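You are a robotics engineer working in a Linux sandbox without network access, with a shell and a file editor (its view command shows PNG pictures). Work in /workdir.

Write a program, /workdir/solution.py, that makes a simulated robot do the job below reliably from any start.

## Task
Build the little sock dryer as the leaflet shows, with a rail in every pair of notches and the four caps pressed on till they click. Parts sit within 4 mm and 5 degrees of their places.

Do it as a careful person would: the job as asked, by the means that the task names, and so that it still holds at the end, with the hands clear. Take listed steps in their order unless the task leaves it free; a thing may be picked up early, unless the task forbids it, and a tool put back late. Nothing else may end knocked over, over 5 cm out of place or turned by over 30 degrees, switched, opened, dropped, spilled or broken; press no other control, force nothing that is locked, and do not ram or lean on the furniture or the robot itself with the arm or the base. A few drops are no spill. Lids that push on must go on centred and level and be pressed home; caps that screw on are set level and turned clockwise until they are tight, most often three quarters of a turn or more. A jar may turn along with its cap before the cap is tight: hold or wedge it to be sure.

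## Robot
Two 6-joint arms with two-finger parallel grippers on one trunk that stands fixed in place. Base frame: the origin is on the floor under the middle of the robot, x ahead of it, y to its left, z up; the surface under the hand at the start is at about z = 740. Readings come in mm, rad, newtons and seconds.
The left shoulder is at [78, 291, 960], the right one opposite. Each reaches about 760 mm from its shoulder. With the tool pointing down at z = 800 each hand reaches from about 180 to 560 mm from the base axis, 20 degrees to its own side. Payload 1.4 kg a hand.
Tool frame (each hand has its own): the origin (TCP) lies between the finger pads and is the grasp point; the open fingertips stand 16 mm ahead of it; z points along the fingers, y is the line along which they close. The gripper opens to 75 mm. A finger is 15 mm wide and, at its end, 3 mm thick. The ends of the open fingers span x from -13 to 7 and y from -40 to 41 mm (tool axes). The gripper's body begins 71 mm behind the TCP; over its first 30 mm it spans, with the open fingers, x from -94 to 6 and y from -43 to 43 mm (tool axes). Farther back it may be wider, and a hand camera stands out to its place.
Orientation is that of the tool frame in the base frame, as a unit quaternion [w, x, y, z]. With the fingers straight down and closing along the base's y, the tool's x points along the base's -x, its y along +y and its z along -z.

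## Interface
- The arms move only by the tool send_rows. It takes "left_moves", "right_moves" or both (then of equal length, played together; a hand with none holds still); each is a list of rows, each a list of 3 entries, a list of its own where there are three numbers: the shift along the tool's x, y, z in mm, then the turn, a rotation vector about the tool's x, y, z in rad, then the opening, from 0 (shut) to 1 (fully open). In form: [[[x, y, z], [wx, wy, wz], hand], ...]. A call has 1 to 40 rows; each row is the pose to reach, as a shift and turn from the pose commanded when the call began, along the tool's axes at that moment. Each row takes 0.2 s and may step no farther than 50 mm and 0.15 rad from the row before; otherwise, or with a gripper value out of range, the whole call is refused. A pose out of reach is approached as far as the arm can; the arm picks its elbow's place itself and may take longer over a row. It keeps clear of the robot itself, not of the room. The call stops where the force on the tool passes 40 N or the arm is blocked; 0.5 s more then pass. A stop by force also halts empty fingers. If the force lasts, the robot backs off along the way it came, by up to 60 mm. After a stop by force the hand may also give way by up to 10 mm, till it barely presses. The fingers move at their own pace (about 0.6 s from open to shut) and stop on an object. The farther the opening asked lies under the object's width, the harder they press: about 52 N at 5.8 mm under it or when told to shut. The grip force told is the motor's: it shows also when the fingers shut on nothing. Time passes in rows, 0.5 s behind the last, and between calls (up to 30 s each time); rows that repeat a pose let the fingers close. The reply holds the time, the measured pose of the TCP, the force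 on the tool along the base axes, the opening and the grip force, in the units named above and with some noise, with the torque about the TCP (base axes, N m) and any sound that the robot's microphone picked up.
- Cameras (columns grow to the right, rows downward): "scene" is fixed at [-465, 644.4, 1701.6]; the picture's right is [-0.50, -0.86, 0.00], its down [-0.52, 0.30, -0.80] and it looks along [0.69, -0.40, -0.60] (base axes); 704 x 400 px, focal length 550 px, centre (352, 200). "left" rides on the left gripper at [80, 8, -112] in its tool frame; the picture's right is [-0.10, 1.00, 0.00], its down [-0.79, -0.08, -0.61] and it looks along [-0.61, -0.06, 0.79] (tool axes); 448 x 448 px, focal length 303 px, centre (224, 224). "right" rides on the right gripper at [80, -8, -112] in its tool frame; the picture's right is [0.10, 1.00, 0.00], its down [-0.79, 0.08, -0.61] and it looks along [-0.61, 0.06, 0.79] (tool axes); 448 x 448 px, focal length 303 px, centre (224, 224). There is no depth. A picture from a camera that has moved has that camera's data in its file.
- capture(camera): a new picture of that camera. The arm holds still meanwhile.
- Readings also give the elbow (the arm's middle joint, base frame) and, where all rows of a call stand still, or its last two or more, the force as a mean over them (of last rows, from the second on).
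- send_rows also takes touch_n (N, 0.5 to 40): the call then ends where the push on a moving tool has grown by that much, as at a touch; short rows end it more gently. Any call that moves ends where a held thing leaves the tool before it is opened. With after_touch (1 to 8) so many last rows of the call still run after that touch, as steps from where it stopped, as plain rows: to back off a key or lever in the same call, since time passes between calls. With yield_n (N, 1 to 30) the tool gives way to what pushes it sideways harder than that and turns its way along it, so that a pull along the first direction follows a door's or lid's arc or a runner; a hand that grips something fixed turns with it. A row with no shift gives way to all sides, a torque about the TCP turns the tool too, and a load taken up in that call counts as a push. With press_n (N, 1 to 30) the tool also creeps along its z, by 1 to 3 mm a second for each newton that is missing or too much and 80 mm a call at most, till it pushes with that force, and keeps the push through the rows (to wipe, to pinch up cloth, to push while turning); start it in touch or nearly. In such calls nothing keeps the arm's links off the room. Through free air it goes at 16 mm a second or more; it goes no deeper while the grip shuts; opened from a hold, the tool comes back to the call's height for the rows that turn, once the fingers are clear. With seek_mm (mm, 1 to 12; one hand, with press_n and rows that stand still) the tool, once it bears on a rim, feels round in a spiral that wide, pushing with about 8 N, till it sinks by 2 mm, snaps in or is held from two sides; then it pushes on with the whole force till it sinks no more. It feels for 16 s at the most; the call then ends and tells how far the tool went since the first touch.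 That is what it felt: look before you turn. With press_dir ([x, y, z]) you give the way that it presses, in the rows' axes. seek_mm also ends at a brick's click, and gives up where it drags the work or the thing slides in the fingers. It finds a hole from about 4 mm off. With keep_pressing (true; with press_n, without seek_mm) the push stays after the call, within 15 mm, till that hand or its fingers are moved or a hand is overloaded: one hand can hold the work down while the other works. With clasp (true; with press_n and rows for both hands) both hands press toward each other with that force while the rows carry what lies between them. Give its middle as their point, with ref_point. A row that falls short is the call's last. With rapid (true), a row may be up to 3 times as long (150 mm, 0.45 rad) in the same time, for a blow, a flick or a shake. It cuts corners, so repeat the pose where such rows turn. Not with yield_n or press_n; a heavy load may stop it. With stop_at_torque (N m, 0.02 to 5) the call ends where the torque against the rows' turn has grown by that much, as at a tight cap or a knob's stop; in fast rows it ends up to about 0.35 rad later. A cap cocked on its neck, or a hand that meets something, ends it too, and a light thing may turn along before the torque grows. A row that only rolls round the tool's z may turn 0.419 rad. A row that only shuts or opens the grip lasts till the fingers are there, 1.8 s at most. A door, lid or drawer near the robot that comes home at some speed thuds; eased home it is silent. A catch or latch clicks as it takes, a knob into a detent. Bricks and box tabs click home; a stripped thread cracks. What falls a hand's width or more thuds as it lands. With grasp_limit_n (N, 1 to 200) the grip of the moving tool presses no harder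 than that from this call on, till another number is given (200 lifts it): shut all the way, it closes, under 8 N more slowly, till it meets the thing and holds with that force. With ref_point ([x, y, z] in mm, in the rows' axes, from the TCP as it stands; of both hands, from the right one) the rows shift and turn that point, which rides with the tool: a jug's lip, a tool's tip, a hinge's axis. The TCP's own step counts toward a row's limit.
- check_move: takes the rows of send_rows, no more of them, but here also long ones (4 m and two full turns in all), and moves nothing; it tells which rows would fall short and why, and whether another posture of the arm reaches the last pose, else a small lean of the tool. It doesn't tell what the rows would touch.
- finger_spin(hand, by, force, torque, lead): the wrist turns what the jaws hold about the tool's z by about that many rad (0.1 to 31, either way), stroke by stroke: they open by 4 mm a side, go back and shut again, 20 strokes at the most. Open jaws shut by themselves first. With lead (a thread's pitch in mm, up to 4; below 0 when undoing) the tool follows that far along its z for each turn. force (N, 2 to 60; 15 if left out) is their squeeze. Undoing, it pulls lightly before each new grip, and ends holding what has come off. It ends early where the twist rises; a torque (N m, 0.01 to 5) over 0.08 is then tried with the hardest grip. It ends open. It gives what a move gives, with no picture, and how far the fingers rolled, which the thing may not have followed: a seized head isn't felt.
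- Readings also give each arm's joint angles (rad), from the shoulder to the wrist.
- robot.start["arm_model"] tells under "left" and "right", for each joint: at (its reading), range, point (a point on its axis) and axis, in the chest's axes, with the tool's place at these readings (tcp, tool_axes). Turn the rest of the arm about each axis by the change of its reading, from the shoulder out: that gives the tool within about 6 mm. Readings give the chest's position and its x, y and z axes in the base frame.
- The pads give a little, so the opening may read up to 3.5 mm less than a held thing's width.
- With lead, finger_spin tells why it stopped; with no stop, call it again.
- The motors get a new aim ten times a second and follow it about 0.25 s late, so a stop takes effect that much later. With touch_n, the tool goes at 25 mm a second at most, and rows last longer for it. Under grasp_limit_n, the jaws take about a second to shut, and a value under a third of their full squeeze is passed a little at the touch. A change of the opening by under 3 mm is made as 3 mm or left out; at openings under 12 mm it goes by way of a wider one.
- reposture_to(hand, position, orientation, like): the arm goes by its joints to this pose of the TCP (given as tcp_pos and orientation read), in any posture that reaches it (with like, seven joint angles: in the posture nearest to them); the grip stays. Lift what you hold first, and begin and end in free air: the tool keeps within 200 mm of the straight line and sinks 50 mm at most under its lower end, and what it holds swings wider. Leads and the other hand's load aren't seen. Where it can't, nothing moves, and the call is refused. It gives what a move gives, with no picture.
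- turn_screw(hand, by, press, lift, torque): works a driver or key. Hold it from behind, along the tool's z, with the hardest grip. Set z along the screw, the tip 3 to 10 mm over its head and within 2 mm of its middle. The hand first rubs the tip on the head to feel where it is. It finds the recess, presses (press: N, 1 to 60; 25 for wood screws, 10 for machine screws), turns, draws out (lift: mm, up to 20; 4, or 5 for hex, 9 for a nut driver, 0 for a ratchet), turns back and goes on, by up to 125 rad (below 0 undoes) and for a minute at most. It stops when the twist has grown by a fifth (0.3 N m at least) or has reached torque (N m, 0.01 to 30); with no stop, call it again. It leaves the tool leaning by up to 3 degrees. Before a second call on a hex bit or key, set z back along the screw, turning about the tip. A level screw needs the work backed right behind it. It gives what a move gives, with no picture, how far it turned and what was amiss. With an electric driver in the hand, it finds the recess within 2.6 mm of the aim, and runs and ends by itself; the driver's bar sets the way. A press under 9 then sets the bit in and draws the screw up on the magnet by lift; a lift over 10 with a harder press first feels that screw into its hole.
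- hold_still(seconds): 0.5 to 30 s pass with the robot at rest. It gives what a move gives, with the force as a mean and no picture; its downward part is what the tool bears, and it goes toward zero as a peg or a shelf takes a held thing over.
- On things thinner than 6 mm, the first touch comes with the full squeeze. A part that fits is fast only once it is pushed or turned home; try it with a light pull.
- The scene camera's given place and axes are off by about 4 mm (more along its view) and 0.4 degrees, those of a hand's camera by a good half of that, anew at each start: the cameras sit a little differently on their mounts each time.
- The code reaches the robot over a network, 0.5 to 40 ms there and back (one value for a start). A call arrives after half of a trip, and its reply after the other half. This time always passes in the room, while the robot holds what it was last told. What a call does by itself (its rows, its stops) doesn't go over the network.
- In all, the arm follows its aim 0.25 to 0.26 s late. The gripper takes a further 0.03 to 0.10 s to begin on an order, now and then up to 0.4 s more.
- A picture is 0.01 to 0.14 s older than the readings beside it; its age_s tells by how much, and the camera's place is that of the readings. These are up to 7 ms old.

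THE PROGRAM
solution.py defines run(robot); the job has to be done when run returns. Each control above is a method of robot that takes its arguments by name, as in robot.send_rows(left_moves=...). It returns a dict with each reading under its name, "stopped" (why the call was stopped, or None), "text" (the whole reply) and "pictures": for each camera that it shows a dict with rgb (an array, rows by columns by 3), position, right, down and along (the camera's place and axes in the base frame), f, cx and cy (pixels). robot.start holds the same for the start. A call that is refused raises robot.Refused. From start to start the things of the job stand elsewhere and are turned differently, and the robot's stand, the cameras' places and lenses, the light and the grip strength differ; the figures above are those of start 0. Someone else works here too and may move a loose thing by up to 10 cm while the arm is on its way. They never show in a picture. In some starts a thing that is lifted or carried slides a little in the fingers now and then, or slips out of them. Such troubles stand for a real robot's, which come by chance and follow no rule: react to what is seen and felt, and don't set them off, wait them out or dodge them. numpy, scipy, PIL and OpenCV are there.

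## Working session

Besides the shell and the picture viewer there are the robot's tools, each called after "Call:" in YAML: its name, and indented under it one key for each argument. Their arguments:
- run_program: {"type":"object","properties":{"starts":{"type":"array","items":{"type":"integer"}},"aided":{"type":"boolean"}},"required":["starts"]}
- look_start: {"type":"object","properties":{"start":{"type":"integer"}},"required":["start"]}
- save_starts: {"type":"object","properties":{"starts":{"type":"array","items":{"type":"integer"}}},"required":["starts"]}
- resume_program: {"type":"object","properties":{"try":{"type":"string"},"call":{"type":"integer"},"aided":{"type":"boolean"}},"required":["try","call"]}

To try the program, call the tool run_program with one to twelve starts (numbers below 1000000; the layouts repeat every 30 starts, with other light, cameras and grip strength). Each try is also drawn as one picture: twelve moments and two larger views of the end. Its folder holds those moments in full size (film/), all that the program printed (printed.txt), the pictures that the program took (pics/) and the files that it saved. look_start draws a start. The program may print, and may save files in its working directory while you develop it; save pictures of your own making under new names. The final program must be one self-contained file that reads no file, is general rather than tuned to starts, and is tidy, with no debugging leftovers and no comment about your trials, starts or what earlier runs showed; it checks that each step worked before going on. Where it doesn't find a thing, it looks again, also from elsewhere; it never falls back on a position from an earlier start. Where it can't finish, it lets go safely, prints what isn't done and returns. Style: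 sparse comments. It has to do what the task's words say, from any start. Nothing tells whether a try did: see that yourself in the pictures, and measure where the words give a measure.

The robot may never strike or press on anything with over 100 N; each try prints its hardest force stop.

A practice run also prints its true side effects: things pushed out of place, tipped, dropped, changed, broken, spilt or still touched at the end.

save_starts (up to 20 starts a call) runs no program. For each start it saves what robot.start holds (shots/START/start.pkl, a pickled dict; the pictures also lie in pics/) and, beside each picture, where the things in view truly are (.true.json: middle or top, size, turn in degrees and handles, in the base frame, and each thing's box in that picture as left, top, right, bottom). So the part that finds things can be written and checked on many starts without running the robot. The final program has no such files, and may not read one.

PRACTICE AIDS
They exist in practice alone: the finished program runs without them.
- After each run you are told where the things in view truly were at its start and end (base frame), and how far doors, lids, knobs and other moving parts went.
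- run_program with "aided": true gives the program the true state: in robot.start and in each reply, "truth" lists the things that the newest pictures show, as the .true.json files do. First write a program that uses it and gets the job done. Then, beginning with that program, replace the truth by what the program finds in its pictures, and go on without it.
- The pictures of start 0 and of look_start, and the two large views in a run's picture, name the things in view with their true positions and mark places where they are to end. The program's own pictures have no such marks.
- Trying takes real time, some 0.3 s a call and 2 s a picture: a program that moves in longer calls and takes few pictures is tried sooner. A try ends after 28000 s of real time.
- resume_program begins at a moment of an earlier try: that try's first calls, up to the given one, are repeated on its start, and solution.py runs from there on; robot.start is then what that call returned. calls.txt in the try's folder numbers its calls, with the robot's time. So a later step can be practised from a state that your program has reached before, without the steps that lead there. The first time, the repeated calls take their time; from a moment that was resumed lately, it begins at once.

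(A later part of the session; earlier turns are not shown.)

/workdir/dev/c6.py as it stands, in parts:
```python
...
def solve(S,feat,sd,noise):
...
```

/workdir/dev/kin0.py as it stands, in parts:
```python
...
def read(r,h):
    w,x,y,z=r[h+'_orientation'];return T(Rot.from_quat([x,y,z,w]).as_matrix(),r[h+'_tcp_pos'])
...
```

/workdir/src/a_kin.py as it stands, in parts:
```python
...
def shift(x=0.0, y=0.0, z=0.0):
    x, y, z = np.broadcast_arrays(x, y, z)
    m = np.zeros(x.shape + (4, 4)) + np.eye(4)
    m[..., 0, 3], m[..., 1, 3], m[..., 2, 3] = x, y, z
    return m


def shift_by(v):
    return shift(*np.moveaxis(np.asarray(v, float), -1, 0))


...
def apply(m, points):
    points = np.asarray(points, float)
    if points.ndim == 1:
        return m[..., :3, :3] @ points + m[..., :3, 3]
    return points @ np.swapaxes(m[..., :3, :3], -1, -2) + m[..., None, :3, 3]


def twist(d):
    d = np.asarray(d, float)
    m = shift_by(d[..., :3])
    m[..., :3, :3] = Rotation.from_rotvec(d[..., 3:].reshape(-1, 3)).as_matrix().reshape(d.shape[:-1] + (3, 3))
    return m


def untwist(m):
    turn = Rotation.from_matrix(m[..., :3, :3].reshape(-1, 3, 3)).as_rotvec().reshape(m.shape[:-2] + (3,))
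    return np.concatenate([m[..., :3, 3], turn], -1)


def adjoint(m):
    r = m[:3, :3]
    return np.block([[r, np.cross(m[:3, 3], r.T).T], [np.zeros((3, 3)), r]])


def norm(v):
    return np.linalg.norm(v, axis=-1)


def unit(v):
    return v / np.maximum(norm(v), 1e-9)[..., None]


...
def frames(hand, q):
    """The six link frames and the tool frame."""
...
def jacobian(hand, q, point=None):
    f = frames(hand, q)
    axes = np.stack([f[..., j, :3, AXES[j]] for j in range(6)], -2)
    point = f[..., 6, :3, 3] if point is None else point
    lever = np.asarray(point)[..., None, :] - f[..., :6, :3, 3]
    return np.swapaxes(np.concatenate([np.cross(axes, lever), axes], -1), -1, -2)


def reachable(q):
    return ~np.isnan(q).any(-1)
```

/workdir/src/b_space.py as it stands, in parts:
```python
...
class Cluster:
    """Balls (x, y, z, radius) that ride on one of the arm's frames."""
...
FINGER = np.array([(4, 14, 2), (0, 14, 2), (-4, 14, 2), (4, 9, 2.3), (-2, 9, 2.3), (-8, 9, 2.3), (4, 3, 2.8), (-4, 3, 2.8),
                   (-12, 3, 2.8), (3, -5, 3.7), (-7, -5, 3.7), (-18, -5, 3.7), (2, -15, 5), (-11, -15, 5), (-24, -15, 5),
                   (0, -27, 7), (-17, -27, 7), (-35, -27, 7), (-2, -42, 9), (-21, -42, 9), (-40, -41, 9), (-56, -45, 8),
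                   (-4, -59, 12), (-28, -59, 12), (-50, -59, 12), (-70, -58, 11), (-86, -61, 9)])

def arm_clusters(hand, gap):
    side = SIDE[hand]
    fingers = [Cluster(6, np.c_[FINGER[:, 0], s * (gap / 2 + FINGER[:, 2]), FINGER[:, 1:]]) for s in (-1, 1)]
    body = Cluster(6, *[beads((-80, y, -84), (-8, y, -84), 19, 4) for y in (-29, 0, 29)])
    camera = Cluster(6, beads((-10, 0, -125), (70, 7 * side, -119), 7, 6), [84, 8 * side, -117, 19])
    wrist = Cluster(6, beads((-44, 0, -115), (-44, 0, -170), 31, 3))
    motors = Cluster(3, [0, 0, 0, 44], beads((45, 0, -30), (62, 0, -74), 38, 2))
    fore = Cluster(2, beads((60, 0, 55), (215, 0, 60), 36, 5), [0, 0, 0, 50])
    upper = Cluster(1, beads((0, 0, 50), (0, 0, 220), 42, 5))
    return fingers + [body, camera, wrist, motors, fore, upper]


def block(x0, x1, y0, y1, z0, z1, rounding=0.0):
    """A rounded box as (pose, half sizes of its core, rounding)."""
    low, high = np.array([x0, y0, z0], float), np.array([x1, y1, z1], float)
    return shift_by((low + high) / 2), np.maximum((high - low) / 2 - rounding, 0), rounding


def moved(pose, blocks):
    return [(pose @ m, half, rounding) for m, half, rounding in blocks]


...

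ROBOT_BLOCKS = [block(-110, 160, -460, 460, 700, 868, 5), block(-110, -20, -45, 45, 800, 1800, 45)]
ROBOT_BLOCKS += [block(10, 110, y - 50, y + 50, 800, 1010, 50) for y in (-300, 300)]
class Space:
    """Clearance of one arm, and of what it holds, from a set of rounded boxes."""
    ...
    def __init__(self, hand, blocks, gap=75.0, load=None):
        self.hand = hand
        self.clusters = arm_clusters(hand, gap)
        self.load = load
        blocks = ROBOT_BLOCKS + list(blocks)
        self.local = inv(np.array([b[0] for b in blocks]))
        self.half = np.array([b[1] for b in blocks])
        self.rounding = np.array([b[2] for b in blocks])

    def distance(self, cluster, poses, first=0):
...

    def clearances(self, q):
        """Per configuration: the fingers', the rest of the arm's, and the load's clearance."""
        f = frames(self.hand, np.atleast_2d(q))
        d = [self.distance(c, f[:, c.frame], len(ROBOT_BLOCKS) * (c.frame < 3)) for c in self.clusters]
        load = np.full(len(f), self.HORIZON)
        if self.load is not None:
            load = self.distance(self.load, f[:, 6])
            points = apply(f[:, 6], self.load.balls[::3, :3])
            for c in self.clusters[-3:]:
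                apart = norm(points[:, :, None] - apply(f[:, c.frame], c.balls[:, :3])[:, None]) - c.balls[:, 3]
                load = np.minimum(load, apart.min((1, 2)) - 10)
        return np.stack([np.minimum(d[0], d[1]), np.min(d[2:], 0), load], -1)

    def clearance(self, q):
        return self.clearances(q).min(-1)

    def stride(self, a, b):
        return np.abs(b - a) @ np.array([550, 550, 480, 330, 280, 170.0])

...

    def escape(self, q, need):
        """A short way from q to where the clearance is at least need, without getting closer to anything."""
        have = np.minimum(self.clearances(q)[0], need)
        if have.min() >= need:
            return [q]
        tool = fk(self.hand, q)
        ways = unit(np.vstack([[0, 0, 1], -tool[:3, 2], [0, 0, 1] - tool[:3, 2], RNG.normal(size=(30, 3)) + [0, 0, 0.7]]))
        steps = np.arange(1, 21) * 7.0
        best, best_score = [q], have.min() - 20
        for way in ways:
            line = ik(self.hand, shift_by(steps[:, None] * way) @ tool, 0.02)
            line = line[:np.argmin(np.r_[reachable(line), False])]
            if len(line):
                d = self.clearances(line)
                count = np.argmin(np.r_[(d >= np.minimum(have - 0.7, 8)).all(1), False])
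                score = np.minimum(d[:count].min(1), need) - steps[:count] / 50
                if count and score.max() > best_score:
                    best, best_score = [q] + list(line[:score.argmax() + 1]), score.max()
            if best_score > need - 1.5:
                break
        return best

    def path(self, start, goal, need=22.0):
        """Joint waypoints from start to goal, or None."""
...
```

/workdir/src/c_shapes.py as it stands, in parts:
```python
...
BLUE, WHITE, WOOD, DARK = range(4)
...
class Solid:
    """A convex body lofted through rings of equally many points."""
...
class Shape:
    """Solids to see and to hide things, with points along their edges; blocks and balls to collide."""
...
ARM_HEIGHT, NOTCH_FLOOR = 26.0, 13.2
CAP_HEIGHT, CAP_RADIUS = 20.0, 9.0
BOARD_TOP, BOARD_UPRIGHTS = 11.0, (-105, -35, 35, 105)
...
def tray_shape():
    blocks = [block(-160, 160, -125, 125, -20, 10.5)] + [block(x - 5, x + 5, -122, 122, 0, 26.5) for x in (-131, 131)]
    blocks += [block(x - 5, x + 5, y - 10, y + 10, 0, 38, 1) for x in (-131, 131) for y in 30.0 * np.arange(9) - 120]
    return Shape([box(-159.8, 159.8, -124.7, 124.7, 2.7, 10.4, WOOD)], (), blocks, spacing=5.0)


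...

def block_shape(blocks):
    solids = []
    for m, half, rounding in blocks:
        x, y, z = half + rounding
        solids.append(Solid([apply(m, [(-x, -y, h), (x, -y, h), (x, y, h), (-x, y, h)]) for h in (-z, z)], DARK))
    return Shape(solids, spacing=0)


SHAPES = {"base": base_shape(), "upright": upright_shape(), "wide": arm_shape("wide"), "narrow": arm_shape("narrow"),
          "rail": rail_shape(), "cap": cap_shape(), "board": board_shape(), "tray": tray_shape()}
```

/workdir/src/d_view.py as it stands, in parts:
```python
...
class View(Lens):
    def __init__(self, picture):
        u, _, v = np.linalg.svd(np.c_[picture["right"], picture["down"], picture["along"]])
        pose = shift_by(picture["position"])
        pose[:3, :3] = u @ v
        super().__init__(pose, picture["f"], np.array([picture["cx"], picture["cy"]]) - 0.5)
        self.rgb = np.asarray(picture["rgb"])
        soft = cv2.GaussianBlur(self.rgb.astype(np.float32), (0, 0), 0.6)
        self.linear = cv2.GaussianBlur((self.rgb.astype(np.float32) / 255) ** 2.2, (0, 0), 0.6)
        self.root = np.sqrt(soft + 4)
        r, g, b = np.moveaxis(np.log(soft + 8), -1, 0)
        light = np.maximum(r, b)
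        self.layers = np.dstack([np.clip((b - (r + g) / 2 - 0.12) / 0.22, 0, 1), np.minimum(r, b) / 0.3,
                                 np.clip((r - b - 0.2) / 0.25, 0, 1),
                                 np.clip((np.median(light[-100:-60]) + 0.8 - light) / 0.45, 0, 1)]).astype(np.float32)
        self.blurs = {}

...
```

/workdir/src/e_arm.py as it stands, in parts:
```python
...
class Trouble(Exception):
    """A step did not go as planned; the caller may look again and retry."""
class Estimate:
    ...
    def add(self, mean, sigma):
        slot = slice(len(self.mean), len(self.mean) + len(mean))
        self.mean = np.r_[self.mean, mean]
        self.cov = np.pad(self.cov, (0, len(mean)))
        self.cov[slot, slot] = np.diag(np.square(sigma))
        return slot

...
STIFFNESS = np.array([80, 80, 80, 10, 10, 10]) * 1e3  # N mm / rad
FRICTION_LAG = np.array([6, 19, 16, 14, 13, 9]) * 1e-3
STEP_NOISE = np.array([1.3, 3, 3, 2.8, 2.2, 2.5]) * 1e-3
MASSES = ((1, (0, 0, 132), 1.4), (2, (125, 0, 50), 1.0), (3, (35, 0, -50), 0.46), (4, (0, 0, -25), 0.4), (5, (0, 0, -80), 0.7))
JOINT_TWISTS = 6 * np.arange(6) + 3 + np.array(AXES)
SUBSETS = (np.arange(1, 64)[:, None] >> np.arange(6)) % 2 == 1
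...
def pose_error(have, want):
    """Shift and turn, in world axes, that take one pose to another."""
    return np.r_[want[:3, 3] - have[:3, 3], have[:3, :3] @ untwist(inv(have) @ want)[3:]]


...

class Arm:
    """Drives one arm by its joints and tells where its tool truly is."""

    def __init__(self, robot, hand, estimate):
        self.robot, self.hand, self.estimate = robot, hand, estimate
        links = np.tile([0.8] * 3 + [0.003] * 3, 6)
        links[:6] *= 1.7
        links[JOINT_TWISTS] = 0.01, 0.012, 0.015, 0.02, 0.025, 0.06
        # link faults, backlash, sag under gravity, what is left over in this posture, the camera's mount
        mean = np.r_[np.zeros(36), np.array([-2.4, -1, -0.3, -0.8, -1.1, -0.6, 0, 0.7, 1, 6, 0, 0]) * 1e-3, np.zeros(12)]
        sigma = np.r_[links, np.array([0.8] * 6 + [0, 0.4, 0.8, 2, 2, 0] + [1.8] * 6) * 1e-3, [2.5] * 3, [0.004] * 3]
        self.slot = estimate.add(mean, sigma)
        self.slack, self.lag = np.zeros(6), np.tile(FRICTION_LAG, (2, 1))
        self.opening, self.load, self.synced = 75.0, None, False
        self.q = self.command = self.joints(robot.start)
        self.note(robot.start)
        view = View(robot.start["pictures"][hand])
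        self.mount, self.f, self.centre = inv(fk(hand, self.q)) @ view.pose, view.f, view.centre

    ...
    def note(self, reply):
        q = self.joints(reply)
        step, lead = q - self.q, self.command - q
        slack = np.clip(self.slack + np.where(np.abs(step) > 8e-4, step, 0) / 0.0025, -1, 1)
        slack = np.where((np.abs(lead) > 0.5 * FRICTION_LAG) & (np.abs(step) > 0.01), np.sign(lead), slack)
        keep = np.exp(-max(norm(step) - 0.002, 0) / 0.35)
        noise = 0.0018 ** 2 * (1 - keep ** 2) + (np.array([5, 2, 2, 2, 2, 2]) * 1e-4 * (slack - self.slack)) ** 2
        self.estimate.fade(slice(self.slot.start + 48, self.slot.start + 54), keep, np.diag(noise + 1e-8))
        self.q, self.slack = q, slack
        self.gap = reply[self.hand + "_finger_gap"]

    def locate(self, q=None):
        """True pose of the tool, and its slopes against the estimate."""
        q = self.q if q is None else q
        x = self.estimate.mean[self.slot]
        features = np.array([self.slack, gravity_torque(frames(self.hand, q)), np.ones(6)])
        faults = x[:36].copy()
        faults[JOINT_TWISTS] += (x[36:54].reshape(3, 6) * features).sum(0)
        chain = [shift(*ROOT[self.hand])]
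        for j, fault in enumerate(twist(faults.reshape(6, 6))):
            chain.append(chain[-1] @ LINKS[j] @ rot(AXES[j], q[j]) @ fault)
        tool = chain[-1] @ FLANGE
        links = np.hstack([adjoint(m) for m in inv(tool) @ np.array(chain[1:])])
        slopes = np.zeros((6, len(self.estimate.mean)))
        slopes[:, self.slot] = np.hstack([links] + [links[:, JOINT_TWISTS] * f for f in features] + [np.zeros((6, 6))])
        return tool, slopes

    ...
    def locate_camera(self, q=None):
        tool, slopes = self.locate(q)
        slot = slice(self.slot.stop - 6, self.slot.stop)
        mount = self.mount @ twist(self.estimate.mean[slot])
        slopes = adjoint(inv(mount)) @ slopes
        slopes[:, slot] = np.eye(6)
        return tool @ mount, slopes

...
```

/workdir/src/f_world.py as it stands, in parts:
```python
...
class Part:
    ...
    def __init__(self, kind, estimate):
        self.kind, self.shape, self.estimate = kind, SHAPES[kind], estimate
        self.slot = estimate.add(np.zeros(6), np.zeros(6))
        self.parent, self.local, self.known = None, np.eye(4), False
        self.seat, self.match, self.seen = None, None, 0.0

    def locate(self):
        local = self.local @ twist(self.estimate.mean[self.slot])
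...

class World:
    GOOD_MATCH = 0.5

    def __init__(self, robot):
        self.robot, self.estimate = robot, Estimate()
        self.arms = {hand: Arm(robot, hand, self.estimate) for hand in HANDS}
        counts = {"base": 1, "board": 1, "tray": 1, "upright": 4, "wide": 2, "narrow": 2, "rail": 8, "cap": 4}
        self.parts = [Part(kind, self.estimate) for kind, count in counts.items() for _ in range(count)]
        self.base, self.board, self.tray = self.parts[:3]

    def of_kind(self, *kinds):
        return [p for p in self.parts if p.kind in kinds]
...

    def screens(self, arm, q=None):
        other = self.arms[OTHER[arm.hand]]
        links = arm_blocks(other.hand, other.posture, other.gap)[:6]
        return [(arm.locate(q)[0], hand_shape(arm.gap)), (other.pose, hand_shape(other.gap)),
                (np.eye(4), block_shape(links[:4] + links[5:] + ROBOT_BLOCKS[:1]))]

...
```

View /workdir/v/m.png

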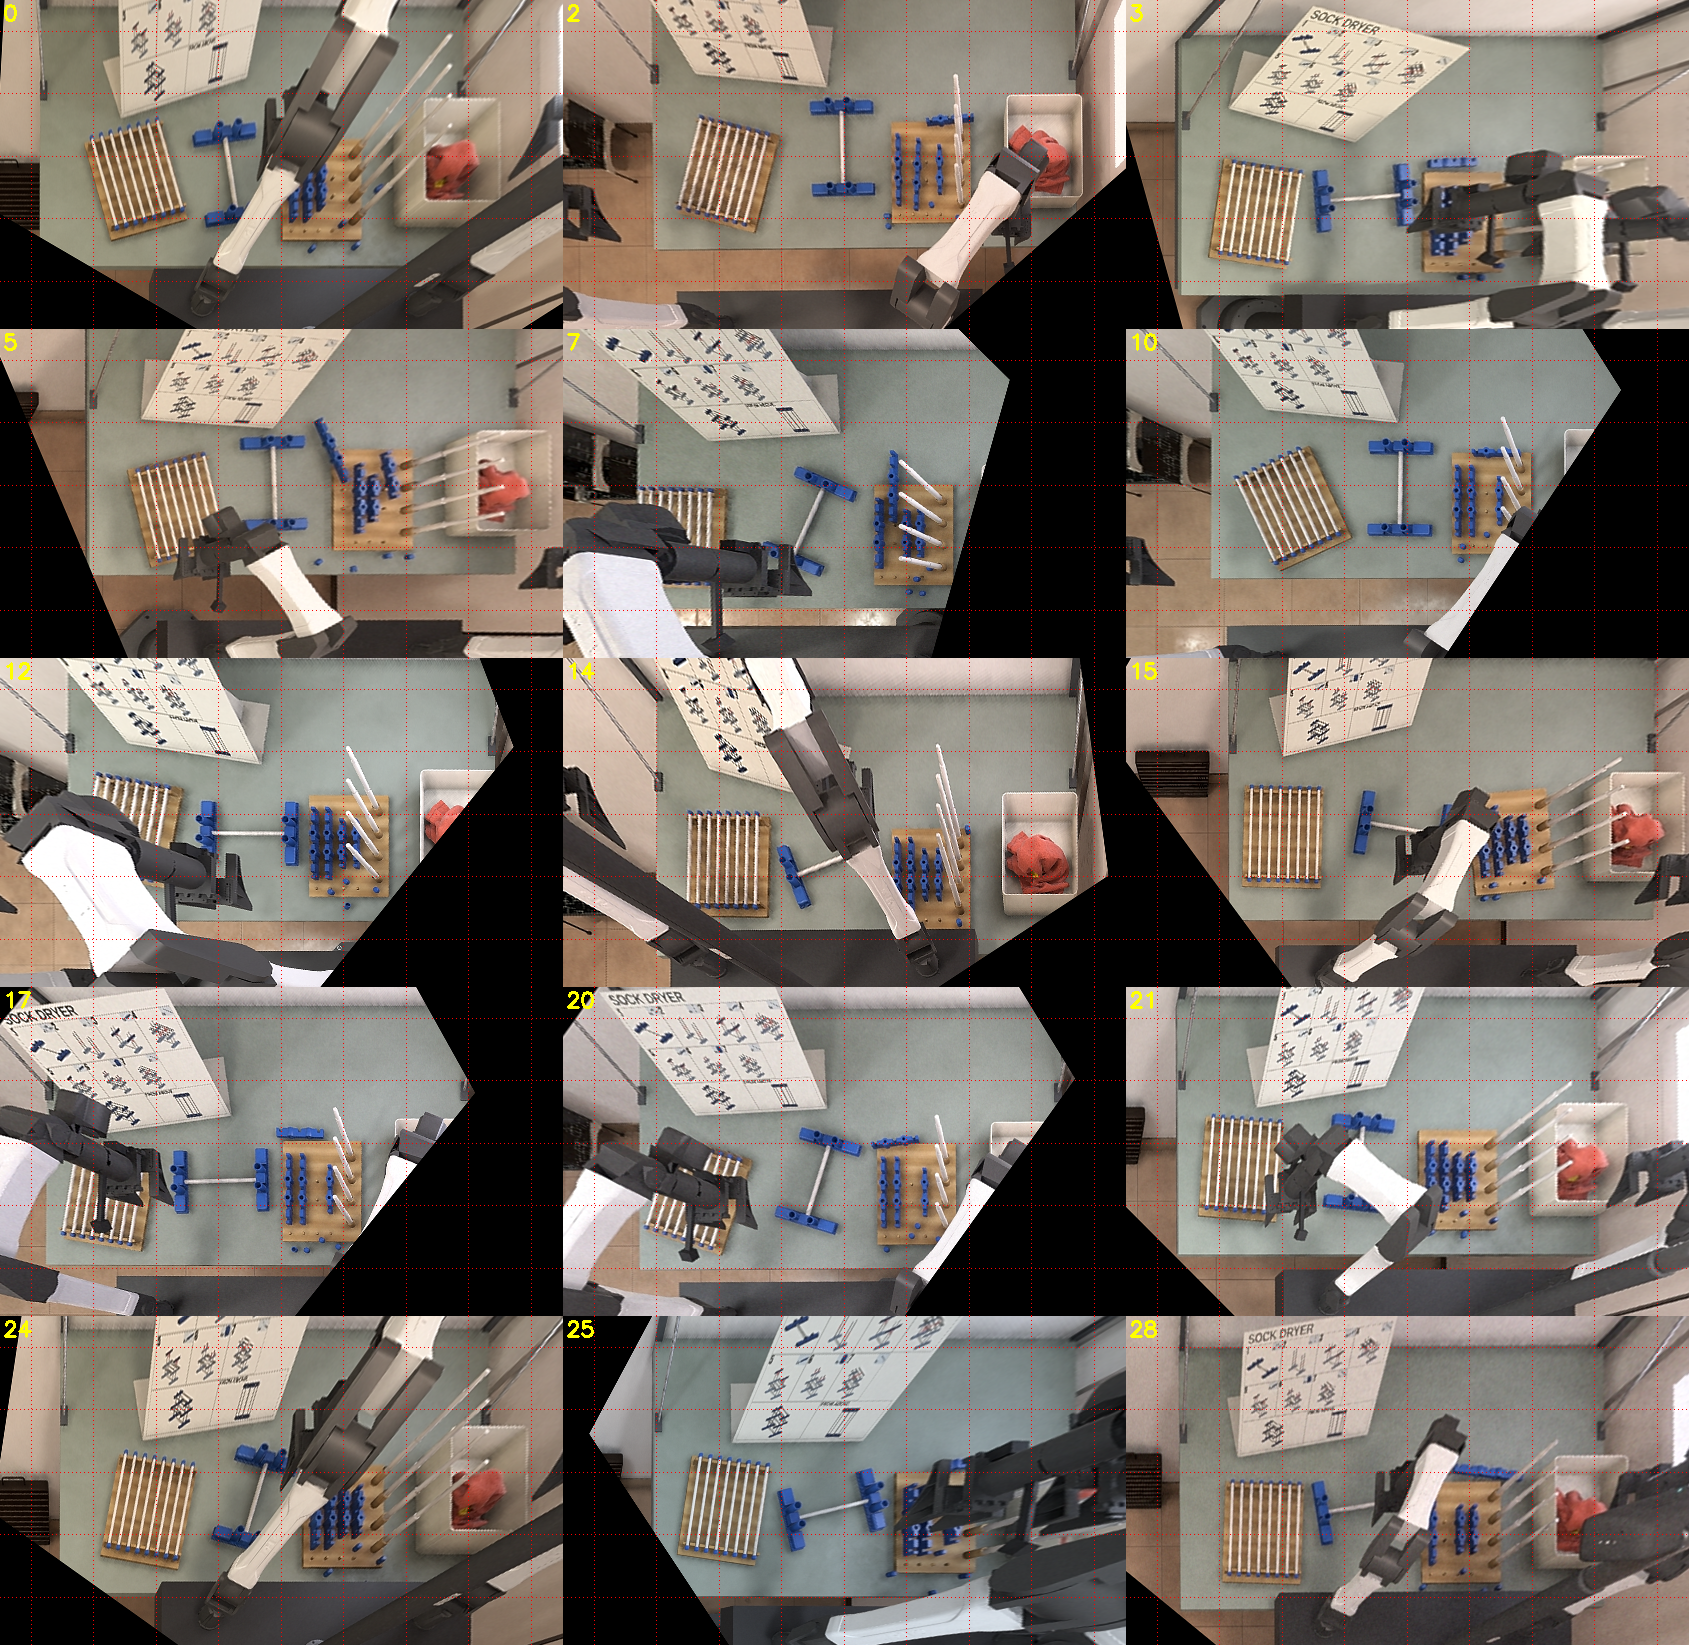

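```bash
cd /workdir; python3 - <<'E'
s=open('src/d_view.py').read()
a=s.index("        r, g, b = np.moveaxis(np.log(soft + 8), -1, 0)");b=s.index("        self.blurs = {}")
s=s[:a]+'''        logs = np.log(soft + 8)
        grey = np.median(logs[-108:-48, 100:-100], (0, 1))  # the gripper's body
        r, g, b = np.moveaxis(logs - grey, -1, 0)
        tint = b - (r + g) / 2
        self.layers = np.dstack([np.clip((tint - 0.14) / 0.26, 0, 1), np.minimum(r, b) / 0.3,
                                 np.clip((-tint - 0.1) / 0.15, 0, 1) * (r - g < 0.35),
                                 np.clip((0.8 - np.maximum(r, b)) / 0.45, 0, 1)]).astype(np.float32)
'''+s[b:]
open('src/d_view.py','w').write(s)

s=open('src/c_shapes.py').read()
s=s.replace('''def block_shape(''','''def fingertips_shape():
    levels = ((16, -2.7, 5.7, 2.9), (13.3, -7, 7, 2.3), (4, -15, 7, 3.6))
    rings = np.array([[(x0, 37.5, z), (x1, 37.5, z), (x1, 37.5 + t, z), (x0, 37.5 + t, z)] for z, x0, x1, t in levels])
    return Shape([Solid(rings * (1, s, 1), DARK) for s in (-1, 1)], spacing=1.0)


def block_shape(''')
s=s.replace('"tray": tray_shape()}','"tray": tray_shape(),\n          "fingertips": fingertips_shape()}')
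open('src/c_shapes.py','w').write(s)

s=open('src/b_space.py').read()
s=s.replace('''def arm_clusters(hand, gap):
    side = SIDE[hand]
    fingers = [Cluster(6, np.c_[FINGER[:, 0], s * (gap / 2 + FINGER[:, 2]), FINGER[:, 1:]]) for s in (-1, 1)]''','''def arm_clusters(hand):
    side = SIDE[hand]
    fingers = [Cluster(6, np.c_[FINGER[:, 0], s * FINGER[:, 2], FINGER[:, 1:]]) for s in (-1, 1)]''')
s=s.replace('''ROBOT_BLOCKS = [block(-110, 160, -460, 460, 700, 868, 5), block(-110, -20, -45, 45, 800, 1800, 45)]''','''ROBOT_BLOCKS = [block(-110, 166, -470, 470, 700, 876, 5), block(-110, -20, -45, 45, 800, 1800, 45)]''')
s=s.replace('''        self.hand = hand
        self.clusters = arm_clusters(hand, gap)
        self.load = load
''','''        self.hand, self.gap, self.load = hand, gap, load
        self.clusters = arm_clusters(hand)
''')
a=s.index("    def clearances(self, q):");b=s.index("        load = np.full(len(f), self.HORIZON)")
s=s[:a]+'''    def finger_distance(self, tools, gap, first=0):
        return np.minimum(*[self.distance(c, tools @ shift(y=s * gap / 2), first) for c, s in zip(self.clusters, (-1, 1))])

    def clearances(self, q, gap=None):
        """Per configuration: the fingers', the rest of the arm's, and the load's clearance."""
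        f = frames(self.hand, np.atleast_2d(q))
        fingers = self.finger_distance(f[:, 6], self.gap if gap is None else gap)
        rest = np.min([self.distance(c, f[:, c.frame], len(ROBOT_BLOCKS) * (c.frame < 3)) for c in self.clusters[2:]], 0)
'''+s[b:]
s=s.replace("return np.stack([np.minimum(d[0], d[1]), np.min(d[2:], 0), load], -1)","return np.stack([fingers, rest, load], -1)")
s=s.replace('''    def escape(self''','''    def paced(self, path):
        """Rows along a path: short where it is narrow and at the end."""
        along = np.r_[0, np.cumsum([self.stride(a, b) + 1e-6 for a, b in zip(path, path[1:])])]
        def at(s):
            return np.stack([np.interp(s, along, joint) for joint in np.transpose(path)], -1)
        fine = np.linspace(0, along[-1], int(along[-1] / 10) + 2)
        pace = np.clip(2 * self.clearance(at(fine)) - 10, 12, 70)
        pace[-1] = 6
        pace = (pace + 0.4 * np.abs(fine - fine[:, None])).min(1)
        rows = [0.0]
        while rows[-1] < along[-1]:
            rows.append(rows[-1] + np.interp(rows[-1], fine, pace))
        return at(rows[1:])

    def escape(self''')
open('src/b_space.py','w').write(s)

s=open('src/e_arm.py').read()
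s=s.replace("JOINT_TWISTS = 6 * np.arange(6) + 3 + np.array(AXES)","JOINT_TWISTS = 6 * np.arange(6) + 9 + np.array(AXES)")
s=s.replace('''        links = np.tile([0.8] * 3 + [0.003] * 3, 6)
        links[:6] *= 1.7
''','''        links = np.tile([0.9] * 3 + [0.003] * 3, 7)
        links[:3] = 3
''').replace("mean = np.r_[np.zeros(36),","mean = np.r_[np.zeros(42),").replace("[2.5] * 3, [0.004] * 3]","[2.2] * 3, [0.004] * 3]")
s=s.replace("        self.slack, self.lag =","        self.leftover, self.mount_fault = (slice(self.slot.start + k, self.slot.start + k + 6) for k in (54, 60))\n        self.slack, self.lag =")
s=s.replace("slice(self.slot.start + 48, self.slot.start + 54)","self.leftover")
s=s.replace('''        faults = x[:36].copy()
        faults[JOINT_TWISTS] += (x[36:54].reshape(3, 6) * features).sum(0)
        chain = [shift(*ROOT[self.hand])]
        for j, fault in enumerate(twist(faults.reshape(6, 6))):
            chain.append(chain[-1] @ LINKS[j] @ rot(AXES[j], q[j]) @ fault)
        tool = chain[-1] @ FLANGE
        links = np.hstack([adjoint(m) for m in inv(tool) @ np.array(chain[1:])])''','''        faults = x[:42].copy()
        faults[JOINT_TWISTS] += (x[42:60].reshape(3, 6) * features).sum(0)
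        faults = twist(faults.reshape(7, 6))
        chain = [shift(*ROOT[self.hand]) @ faults[0]]
        for j in range(6):
            chain.append(chain[-1] @ LINKS[j] @ rot(AXES[j], q[j]) @ faults[j + 1])
        tool = chain[-1] @ FLANGE
        links = np.hstack([adjoint(m) for m in inv(tool) @ np.array(chain)])''')
s=s.replace('''        slot = slice(self.slot.stop - 6, self.slot.stop)
        mount = self.mount @ twist(self.estimate.mean[slot])
        slopes = adjoint(inv(mount)) @ slopes
        slopes[:, slot] = np.eye(6)''','''        mount = self.mount @ twist(self.estimate.mean[self.mount_fault])
        slopes = adjoint(inv(mount)) @ slopes
        slopes[:, self.mount_fault] = np.eye(6)''')
s=s.replace("FRICTION_LAG = np.array([6, 19, 16, 14, 13, 9]) * 1e-3","FRICTION_LAG = np.array([6, 19, 16, 15, 14, 11]) * 1e-3")
s=s.replace('''class Arm:''','''def lever_weights(tool, points, vertical, turn):
    """Maps a pose error at the TCP to the errors (mm) that matter: those of some points, and the turn."""
    rows = [np.diag([1, 1, vertical]) @ np.c_[np.eye(3), np.cross(p - tool[:3, 3], np.eye(3))] for p in points]
    return np.vstack([np.vstack(rows) / np.sqrt(len(rows)), np.c_[np.zeros((3, 3)), turn * np.eye(3)]])


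class Arm:''')
s+='''
    def call(self, control, **arguments):
        try:
            reply = getattr(self.robot, control)(**arguments)
        except self.robot.Refused as refusal:
            self.command, self.synced = self.q, False
            raise Trouble(f"the {self.hand} arm was refused a move ({refusal})")
        self.note(reply)
        return reply

    def sync(self):
        """Makes the pose that the robot commands known again."""
        tool, self.command = fk(self.hand, self.q), self.q
        orientation = np.roll(Rotation.from_matrix(tool[:3, :3]).as_quat(), 1)
        self.call("reposture_to", hand=self.hand, position=tool[:3, 3].tolist(), orientation=orientation.tolist())
        self.synced = True

    def send(self, commands):
        """Plays motor commands as rows."""
        rows = [self.command]
        for command in np.clip(commands, LOWEST, HIGHEST):
            step = untwist(inv(fk(self.hand, rows[-1])) @ fk(self.hand, command))
            rows += list(np.linspace(rows[-1], command, int(max(norm(step[:3]) / 46, norm(step[3:]) / 0.14)) + 2)[1:])
        for k in range(1, len(rows), 40):
            chunk = np.array(rows[k:k + 40])
            moves = [[m[:3].tolist(), m[3:].tolist(), self.opening / 75]
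                     for m in untwist(inv(fk(self.hand, self.command)) @ fk(self.hand, chunk))]
            self.command = chunk[-1]
            reply = self.call("send_rows", **{self.hand + "_moves": moves})
            if reply["stopped"] or any(key.startswith(self.hand + " hand out of reach") for key in reply):
                self.command, self.synced = self.q, False
                raise Trouble(f"the {self.hand} arm was stopped ({reply['stopped'] or 'out of reach'})")

    def lead(self, way):
        return (self.lag[0] - self.lag[1]) / 2 + way * (self.lag[0] + self.lag[1]) / 2

    def follow(self, goals, push=None, hold=1):
        """Takes the motors through the goals, leading each by its friction; push adds to the last command."""
        commands, last, way, run = [], self.q, np.zeros(6), np.zeros(6)
        for goal in goals:
            step = np.where(np.abs(goal - last) > 0.0015, goal - last, 0)
            run = np.where(step * way < 0, 0, run) + np.abs(step)
            way, last = np.where(step == 0, way, np.sign(step)), last + step
            commands.append(last + self.lead(way))
        if push is not None:
            commands += list(np.linspace(commands[-1], commands[-1] + push, int(np.abs(push).max() / 0.1) + 2)[1:])
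        self.send(commands + commands[-1:] * hold)
        if push is None:
            for side, sign in enumerate((1, -1)):
                seen = np.clip(sign * (self.command - self.q), 0.2 * FRICTION_LAG, 2 * FRICTION_LAG)
                self.lag[side] += 0.6 * (seen - self.lag[side]) * (way == sign)

    def glide(self, tool, pace=8.0, push=None):
        """Moves the tool along a straight line."""
        start = self.pose
        step = untwist(inv(start) @ tool)
        count = int(max(norm(step[:3]) / pace, norm(step[3:]) / 0.05)) + 1
        line = ik(self.hand, start @ twist(np.linspace(0 * step, step, count + 1)))
        if not reachable(line).all():
            raise Trouble(f"the {self.hand} arm cannot reach along its way")
        motors = self.motors(line)
        self.follow((motors + np.linspace(self.q - motors[0], 0, count + 1))[1:], push)

    def give(self, point, force):
        """How far beyond the motors the command has to lie for a force at a point."""
        return force @ jacobian(self.hand, self.posture, point)[:3] / STIFFNESS

    def nudge(self, tool, weights):
        """One small correction by those joints that promise the least error in spite of their stick and slip."""
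        a, b = weights @ jacobian(self.hand, self.posture), weights @ pose_error(self.pose, tool)
        some = a * SUBSETS[:, None, :]
        steps = np.linalg.solve(np.swapaxes(some, 1, 2) @ some + 100 * np.eye(6), (b @ some)[..., None])[..., 0]
        scatter = np.where(SUBSETS, STEP_NOISE + np.maximum(0.003 - np.abs(steps), 0), 0)
        cost = norm(steps @ a.T - b) ** 2 + scatter ** 2 @ norm(a.T) ** 2
        self.follow([self.q + steps[cost.argmin()]])

    def settle(self, tool, weights, within, tries=6):
        """Corrects until the weighted error is small; returns what is left."""
        for attempt in range(tries + 1):
            error = norm(weights @ pose_error(self.pose, tool))
            if error < within * (1 + 0.08 * attempt) or attempt == tries:
                return error
            self.nudge(tool, weights)

    def set_opening(self, opening):
        if abs(opening - self.opening) > 1:
            self.opening = opening
            self.send([self.command] * 2)
'''
open('src/e_arm.py','w').write(s)
E
cat > src/g_plan.py <<'E'
# ---------------------------------------------------------------- grips, seats and plans

def degrees(first, last, step):
    return np.arange(first, last + step / 2, step) * DEG


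def pinch(point, closing, pitches, depths):
    """Tool poses that close along the y of the frame closing and have a point so deep between the pads."""
    return np.array([shift(*point) @ closing @ rot(1, pitch) @ DOWN @ rot(2, flip) @ shift(2.5, 0, -depth)
                     for pitch in pitches for depth in depths for flip in (0, PI)])


class Grips:
    """The ways to hold one kind of part, and the turns (twins) that leave the part as it is."""

    def __init__(self, kind, twins, families):
        rows = [(tool, width, width + room, cost + extra)
                for tools, width, rooms, cost in families for tool in tools for room, extra in zip(rooms, (0, 3))]
        tools, width, opening, cost = map(np.array, zip(*rows))
        space, first = Space("left", SHAPES[kind].blocks), len(ROBOT_BLOCKS)
        good = space.finger_distance(tools, width + 1, first) > -0.3
        for back in (0, 8, 20, 40):
            poses = tools @ shift(z=-back)
            good &= space.finger_distance(poses, opening, first) > 0.7
            good &= np.min([space.distance(c, poses, first) for c in space.clusters[2:5]], 0) > 12
        backs = np.arange(20.0, 71, 5)
        clear = np.array([space.finger_distance(tools @ shift(z=-back), width, first) > 13 for back in backs])
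        good &= clear.any(0)
        self.tools, self.width, self.opening, self.cost = tools[good], width[good], opening[good], cost[good]
        self.standoff, self.twins = backs[clear.argmax(0)][good], twins


def arm_grips(kind):
    level, across, along = np.eye(4), rot(0, PI / 2), rot(2, PI / 2)
    spots = {"wide": (57, 78, 98), "narrow": (54, 64)}[kind]
    teeth = {"wide": ((77.5, 26.2), (104.2, 9.6)), "narrow": ((69.2, 9.6),)}[kind]
    families = [(pinch((x, 0, z), level, degrees(-90, 90, 6), (8,)), 12, (18, 9), x / 40 + z / 10) for x in spots for z in (10, 17)]
    families += [(pinch((x, 0, 13), across, degrees(0, 350, 10), (5, 10)), 26, (16, 8), 1 + x / 40) for x in spots]
    families += [(pinch((x, 0, z), along, degrees(-130, 130, 6.5), (8, 12)), width, (4.6,), 9 + z / 10)
                 for x, width in teeth for z in (19, 22, 25)]
    return Grips(kind, rot(2, np.array([0, PI])), families)


def all_grips():
    level, rolls = np.eye(4), degrees(0, 345, 15)
    upright = [(pinch((0, 0, z), level, degrees(0, 170, 10), (depth,)), 16 if z < 115 else 13 if z < 215 else 10, (24,), cost + depth / 6)
               for z, cost in ((90, 1), (135, 0), (165, 0), (198, 0), (232, 1), (242, 2)) for depth in (2, 11)]
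    rail = [(pinch((x, 0, 0), level, degrees(-48, 48, 12), (depth,))[::2], 8, (16,), x / 25 + depth / 6)
            for x in (0, 40, 80) for depth in (6, 12)]
    cap = [(pinch((0, 0, z), level, degrees(0, 150, 10), (depth,)), 18, (16, 7), cost)
           for z, depth, cost in ((10, 7, 0), (10, 10, 0.5), (12, 10, 1.5))]
    base = [(pinch((x, 0, 9.1), rot(0, roll), degrees(-45, 45, 15), (10,)), 12, (20,), x / 10 + 3 * abs(roll))
            for x in (0, 30) for roll in degrees(-40, 40, 10)]
    return {"upright": Grips("upright", rot(2, rolls), upright), "cap": Grips("cap", rot(2, rolls), cap),
            "rail": Grips("rail", np.concatenate([rot(0, rolls), rot(0, rolls) @ rot(2, PI)]), rail),
            "base": Grips("base", rot(2, np.array([0, PI])), base), "wide": arm_grips("wide"), "narrow": arm_grips("narrow")}


GRIPS = all_grips()
LYING = rot(1, PI / 2)
RESTS = {"base": [np.eye(4)], "rail": [shift(z=6.3)], "upright": [shift(-125, 0, 8) @ rot(1, PI / 2 + 0.004)],
         "cap": [np.eye(4), shift(-10, 0, CAP_RADIUS) @ LYING, shift(z=CAP_HEIGHT) @ rot(1, PI)]}
RESTS["wide"] = RESTS["narrow"] = [np.eye(4), shift(0, 13, 11.4) @ rot(0, PI / 2), shift(z=ARM_HEIGHT) @ rot(0, PI)]


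class Seat:
    """Where a part belongs: its key points meet points of one or two holders, coming down their z."""

    def __init__(self, kind, holders, keys, entry, force, above=None):
        self.kind, self.holders, self.keys = kind, holders, np.array(keys, float)
        self.entry, self.force, self.above = entry, force, above or entry + 22
        self.part = None

    def points(self, height):
        return np.array([apply(holder.pose, np.add(point, (0, 0, height))) for holder, point in self.holders])

    def pose(self, height=0.0):
        points, pose = self.points(height), self.holders[0][0].pose.copy()
        if len(points) == 2:
            x = unit(points[1] - points[0])
            y = unit(np.cross(pose[:3, 2] + self.holders[1][0].pose[:3, 2], x))
            pose[:3, :3] = np.c_[x, y, np.cross(x, y)]
        pose[:3, 3] = points.mean(0) - pose[:3, :3] @ self.keys.mean(0)
        return pose

    def height(self, part):
        return apply(inv(self.pose()) @ part.pose, self.keys.mean(0))[2] - self.keys[:, 2].mean()


class Spot:
    """A place on the table or the board where a part can be put down."""
    entry, above, force, holders = 0.0, 35.0, 0.0, ()

    def __init__(self, kind, pose):
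        self.kind, self.final = kind, pose

    def pose(self, height=0.0):
        return shift(z=height) @ self.final


def rate(space, kind, pose, heights, force=0.0, some=None):
    """Cost of each twin and grip for taking a part from a pose or leaving it there; inf where it fails."""
    grips = GRIPS[kind]
    shape = len(grips.twins), len(grips.tools)
    t, g = np.nonzero(np.ones(shape, bool) if some is None else np.broadcast_to(some, shape))
    tools, cost = pose @ grips.twins[t] @ grips.tools[g], np.zeros(len(t))
    stages = [(0, 0), (heights[-1], 0), (0, 1), (0, 0.4)] + [(height, 0) for height in heights[:-1]]
    for solid in (False, True):
        for height, back in stages:
            if not len(t):
                break
            q = ik(space.hand, shift(z=height) @ tools @ shift(z=-back * grips.standoff[g]), 0.06)
            good = reachable(q)
            if solid:
                fingers, rest, _ = space.clearances(q, grips.width[g] if height else grips.opening[g]).T
                good = (fingers > 0.5) & (rest > 5)
                limit = np.minimum(q - LOWEST, HIGHEST - q).min(1)
                cost = cost + (0.5 * np.maximum(4 - fingers, 0) + 0.25 * np.maximum(18 - rest, 0) + 6 * np.maximum(0.25 - limit, 0)
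                               + 3 * np.maximum(-0.65 - q[:, 2], 0) + 0.4 * q[:, 4] ** 2) * 3 / len(stages)
                if (height, back) == stages[0]:
                    cost += force / 25 * (jacobian(space.hand, q)[:, 2] ** 2 / STIFFNESS).sum(1)
            t, g, tools, cost = t[good], g[good], tools[good], cost[good]
    out = np.full(shape, np.inf)
    out[t, g] = cost
    return out


def lift_of(part):
    return 52.0 if part.kind == "upright" and part.pose[2, 2] > 0.9 else 30.0


def heights_of(seat):
    return np.linspace(0, seat.above, int(seat.above / 45) + 2)[1:]


class Move:
    """One pick and place by one hand."""

    def __init__(self, hand, part, seat, taking, leaving):
        grips = GRIPS[part.kind]
        costs = taking.min(0) + leaving.min(0) + grips.cost + part.shunned
        self.hand, self.part, self.seat, self.index = hand, part, seat, costs.argmin()
        self.cost = costs[self.index]
        self.from_twin, self.to_twin = (grips.twins[c[:, self.index].argmin()] for c in (taking, leaving))
        self.grip, self.width = grips.tools[self.index], grips.width[self.index]
        self.opening, self.standoff = grips.opening[self.index], grips.standoff[self.index]


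def cheapest(moves):
    return min((m for m in moves if m.cost < np.inf), key=lambda m: m.cost, default=None)


class Planner:
    RELAY_COST = 9.0

    def __init__(self, world):
        self.world = world

    def spaces(self, part):
        return {hand: Space(hand, self.world.blocks([part])) for hand in HANDS}

    def takings(self, part, spaces):
        return {hand: rate(spaces[hand], part.kind, part.pose, [lift_of(part)]) for hand in HANDS}

    @staticmethod
    def leaving(space, seat, taking=None):
        some = None if taking is None else np.isfinite(taking).any(0)
        return rate(space, seat.kind, seat.pose(), heights_of(seat), seat.force, some)

    def direct(self, parts, seat):
        moves = []
        for part in parts:
            spaces = self.spaces(part)
            for hand, taking in self.takings(part, spaces).items():
                moves.append(Move(hand, part, seat, taking, self.leaving(spaces[hand], seat, taking)))
        return cheapest(moves)

    def spots(self, part, count, rests, room=14.0):
        """Free places, at random, for a part."""
        world, shape = self.world, part.shape
        places = np.c_[RNG.uniform((200, -450), (620, 500), (count, 2)), np.full(count, TABLE)]
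        poses = shift_by(places) @ rot(2, RNG.uniform(-PI, PI, count)) @ np.array(rests)[RNG.integers(len(rests), size=count)]
        on_board = apply(inv(world.board.pose) @ poses, shape.balls[:, :3])
        raised = (np.abs(on_board[..., :2] - (0, 95)) < (145, 110)).all((1, 2))
        poses = shift(z=BOARD_TOP * raised) @ poses
        balls, space = Cluster(6, shape.balls), Space("left", world.blocks([part], table=False))
        above = Space("left", world.blocks([part, world.board], table=False) + moved(world.board.pose, world.board.shape.blocks[1:]))
        free = np.where(raised, above.distance(balls, poses), space.distance(balls, poses)) > room
        free &= world.on_table(apply(poses, shape.balls[:, :3]), 18).all(1)
        return [Spot(part.kind, pose) for pose in poses[free]]

    def relay(self, part, seat, tries):
        """The first of two moves that bring a part to its seat by way of the table."""
        spaces = self.spaces(part)
        takings = {hand: t for hand, t in self.takings(part, spaces).items() if np.isfinite(t).any()}
        leavings = {hand: self.leaving(spaces[hand], seat) for hand in HANDS}
        moves = []
        for spot in self.spots(part, 30 * tries, RESTS[part.kind][:2])[:tries]:
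            first = cheapest(Move(hand, part, spot, t, self.leaving(spaces[hand], spot, t)) for hand, t in takings.items())
            if first:
                then = cheapest(Move(hand, part, seat, self.leaving(spaces[hand], spot, t), t) for hand, t in leavings.items())
                first.cost += self.RELAY_COST + (then.cost if then else 200 + 20 * (1 - spot.final[2, 2]))
                moves.append(first)
        return cheapest(moves)

    def plan(self, parts, seat):
        best = self.direct(parts, seat)
        for tries in (60, 200):
            if best is None or best.cost > (16 if tries == 60 else 200):
                nearest = sorted(parts, key=lambda p: p.shunned.sum())[:2]
                best = cheapest([m for m in [best] + [self.relay(p, seat, tries) for p in nearest] if m])
        return best
E
python3 - <<'E'
s=open('/workdir/src/f_world.py').read()
s=s.replace("        self.seat, self.match, self.seen = None, None, 0.0\n","        self.seat, self.match, self.seen = None, None, 0.0\n        self.shunned = np.zeros(1)\n")
s=s.replace('''    def screens(self''','''    def blocks(self, without=(), table=True):
        out = [block(-2000, 2000, -2000, 2000, TABLE - 100, TABLE)] * table
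        if self.board.known:
            out += moved(self.board.pose, SURROUNDINGS)
        for part in self.parts:
            if part.known and part not in without:
                out += moved(part.pose, part.shape.blocks)
        return out

    def on_table(self, points, margin):
        return points[..., 0] > self.front_edge + margin

    def screens(self''')
s=s.replace('''class World:''','''# kept clear, in the board's frame: the low things beside the board and the tall ones behind the parts
SURROUNDINGS = [block(-300, 300, -500, -85, -20, 115), block(245, 700, 330, 1200, -20, 290)]


class World:''')
s=s.replace("        self.base, self.board, self.tray = self.parts[:3]\n","        self.base, self.board, self.tray = self.parts[:3]\n        self.front_edge = 300.0\n")
open('/workdir/src/f_world.py','w').write(s)
E
cat > dev/p1.py <<'E'
t=__import__('time').time();exec(open('/workdir/dev/lib.py').read());print(time.time()-t)
for k,g in GRIPS.items(): print(k,len(g.tools),len(g.twins),np.unique(g.width,return_counts=True),np.unique(g.standoff))
E
python3 dev/p1.py; python3 dev/t1.py 0 | tail -22
```

```text
10.404006242752075
upright 256 24 (array([10, 13, 16]), array([104, 116,  36])) [25. 30. 35. 40. 45. 50. 55. 60. 65. 70.]
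cap 0 24 (array([], dtype=int64), array([], dtype=int64)) []
rail 38 48 (array([8]), array([38])) [25. 30. 35. 40.]
base 135 2 (array([12]), array([135])) [25. 30. 40.]
wide 1428 2 (array([ 9.6, 12. , 26. , 26.2]), array([200, 448, 580, 200])) [20. 25. 30. 35. 40. 45. 50. 55. 60. 65. 70.]
narrow 920 2 (array([ 9.6, 12. , 26. ]), array([200, 308, 412])) [20. 25. 30. 35. 40. 45. 50.]
36 l [-0.54  0.24 -0.04] [2.78 2.65 2.11] 0.26 [536.7  164.09 740.05] [2.68 3.31] ba0.94 tr0.81
45 l [-0.12  0.05 -0.09] [2.81 2.6  2.12] 1.00 [536.65 164.26 740.03] [2.67 3.3 ] ba0.93 tr0.49
54 l [ 0.32 -0.15 -0.11] [2.7  2.48 2.03] 0.42 [536.69 164.25 740.03] [2.67 3.3 ] ba0.96 tr0.82
56 r [ 2.3  -0.79  0.96] [3.24 3.21 2.46] 0.58 [536.18 164.39 740.03] [2.15 2.81] ba0.96 bo0.84
57 r [0.75 0.73 0.52] [2.92 2.75 2.14] 0.51 [536.63 164.75 740.03] [2.08 2.75] ba0.97 bo0.72
58 r [0.49 0.73 0.47] [2.7  2.79 2.22] 0.56 [536.72 164.82 740.02] [2.06 2.74] ba0.97 bo1.00 tr0.59
59 r [ 0.16  0.12 -0.93] [2.82 2.66 2.11] 0.50 [536.57 164.58 740.02] [2.01 2.69] ba0.94 bo0.71
60 r [-1.01  1.14  0.82] [2.85 2.54 1.97] 0.52 [536.65 164.61 740.02] [2.   2.69] ba0.96 bo1.00 tr0.96
63 r [-0.05 -0.25  0.07] [2.43 2.62 1.68] 0.42 [536.46 164.57 740.01] [1.99 2.68] ba0.95 bo0.97
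72 r [0.16 0.61 0.49] [1.9  2.5  1.97] 0.42 [536.4  164.61 739.99] [1.98 2.66] ba0.99 bo0.98
81 r [ 0.37 -1.45 -0.43] [2.34 2.49 1.73] 0.40 [536.23 164.47 739.98] [1.97 2.65] ba0.97 tr0.65
90 r [0.5  0.04 0.03] [2.47 2.32 2.12] 0.34 [536.19 164.48 739.97] [1.97 2.65] ba0.94 bo0.75
99 r [ 1.16 -0.58  0.21] [2.35 2.12 2.07] 0.78 [536.3  164.49 739.95] [1.97 2.65] ba0.93 tr0.62
108 r [ 0.54 -0.7  -0.09] [1.91 2.13 2.05] 0.34 [536.3  164.36 739.96] [1.96 2.64] ba0.93 bo0.57
[65.7   0.76  0.72  0.52  2.59  2.6   1.99]
base [536.32 164.39 739.96  -0.02   0.03   8.6 ]
board [ 490.45 -218.88  740.02   -0.02   -0.     -0.04]
tray [517.44 465.64 740.02   0.05  -0.02  15.63]
upright [-104.94    0.11   10.94    0.08   -0.11    0.03]
upright [-34.98  -0.18  10.99  -0.2   -0.13  -0.  ]
upright [34.97  0.01 10.99  0.1  -0.08  0.01]
upright [104.72  -0.2   10.92  -0.03  -0.01   0.01]
```

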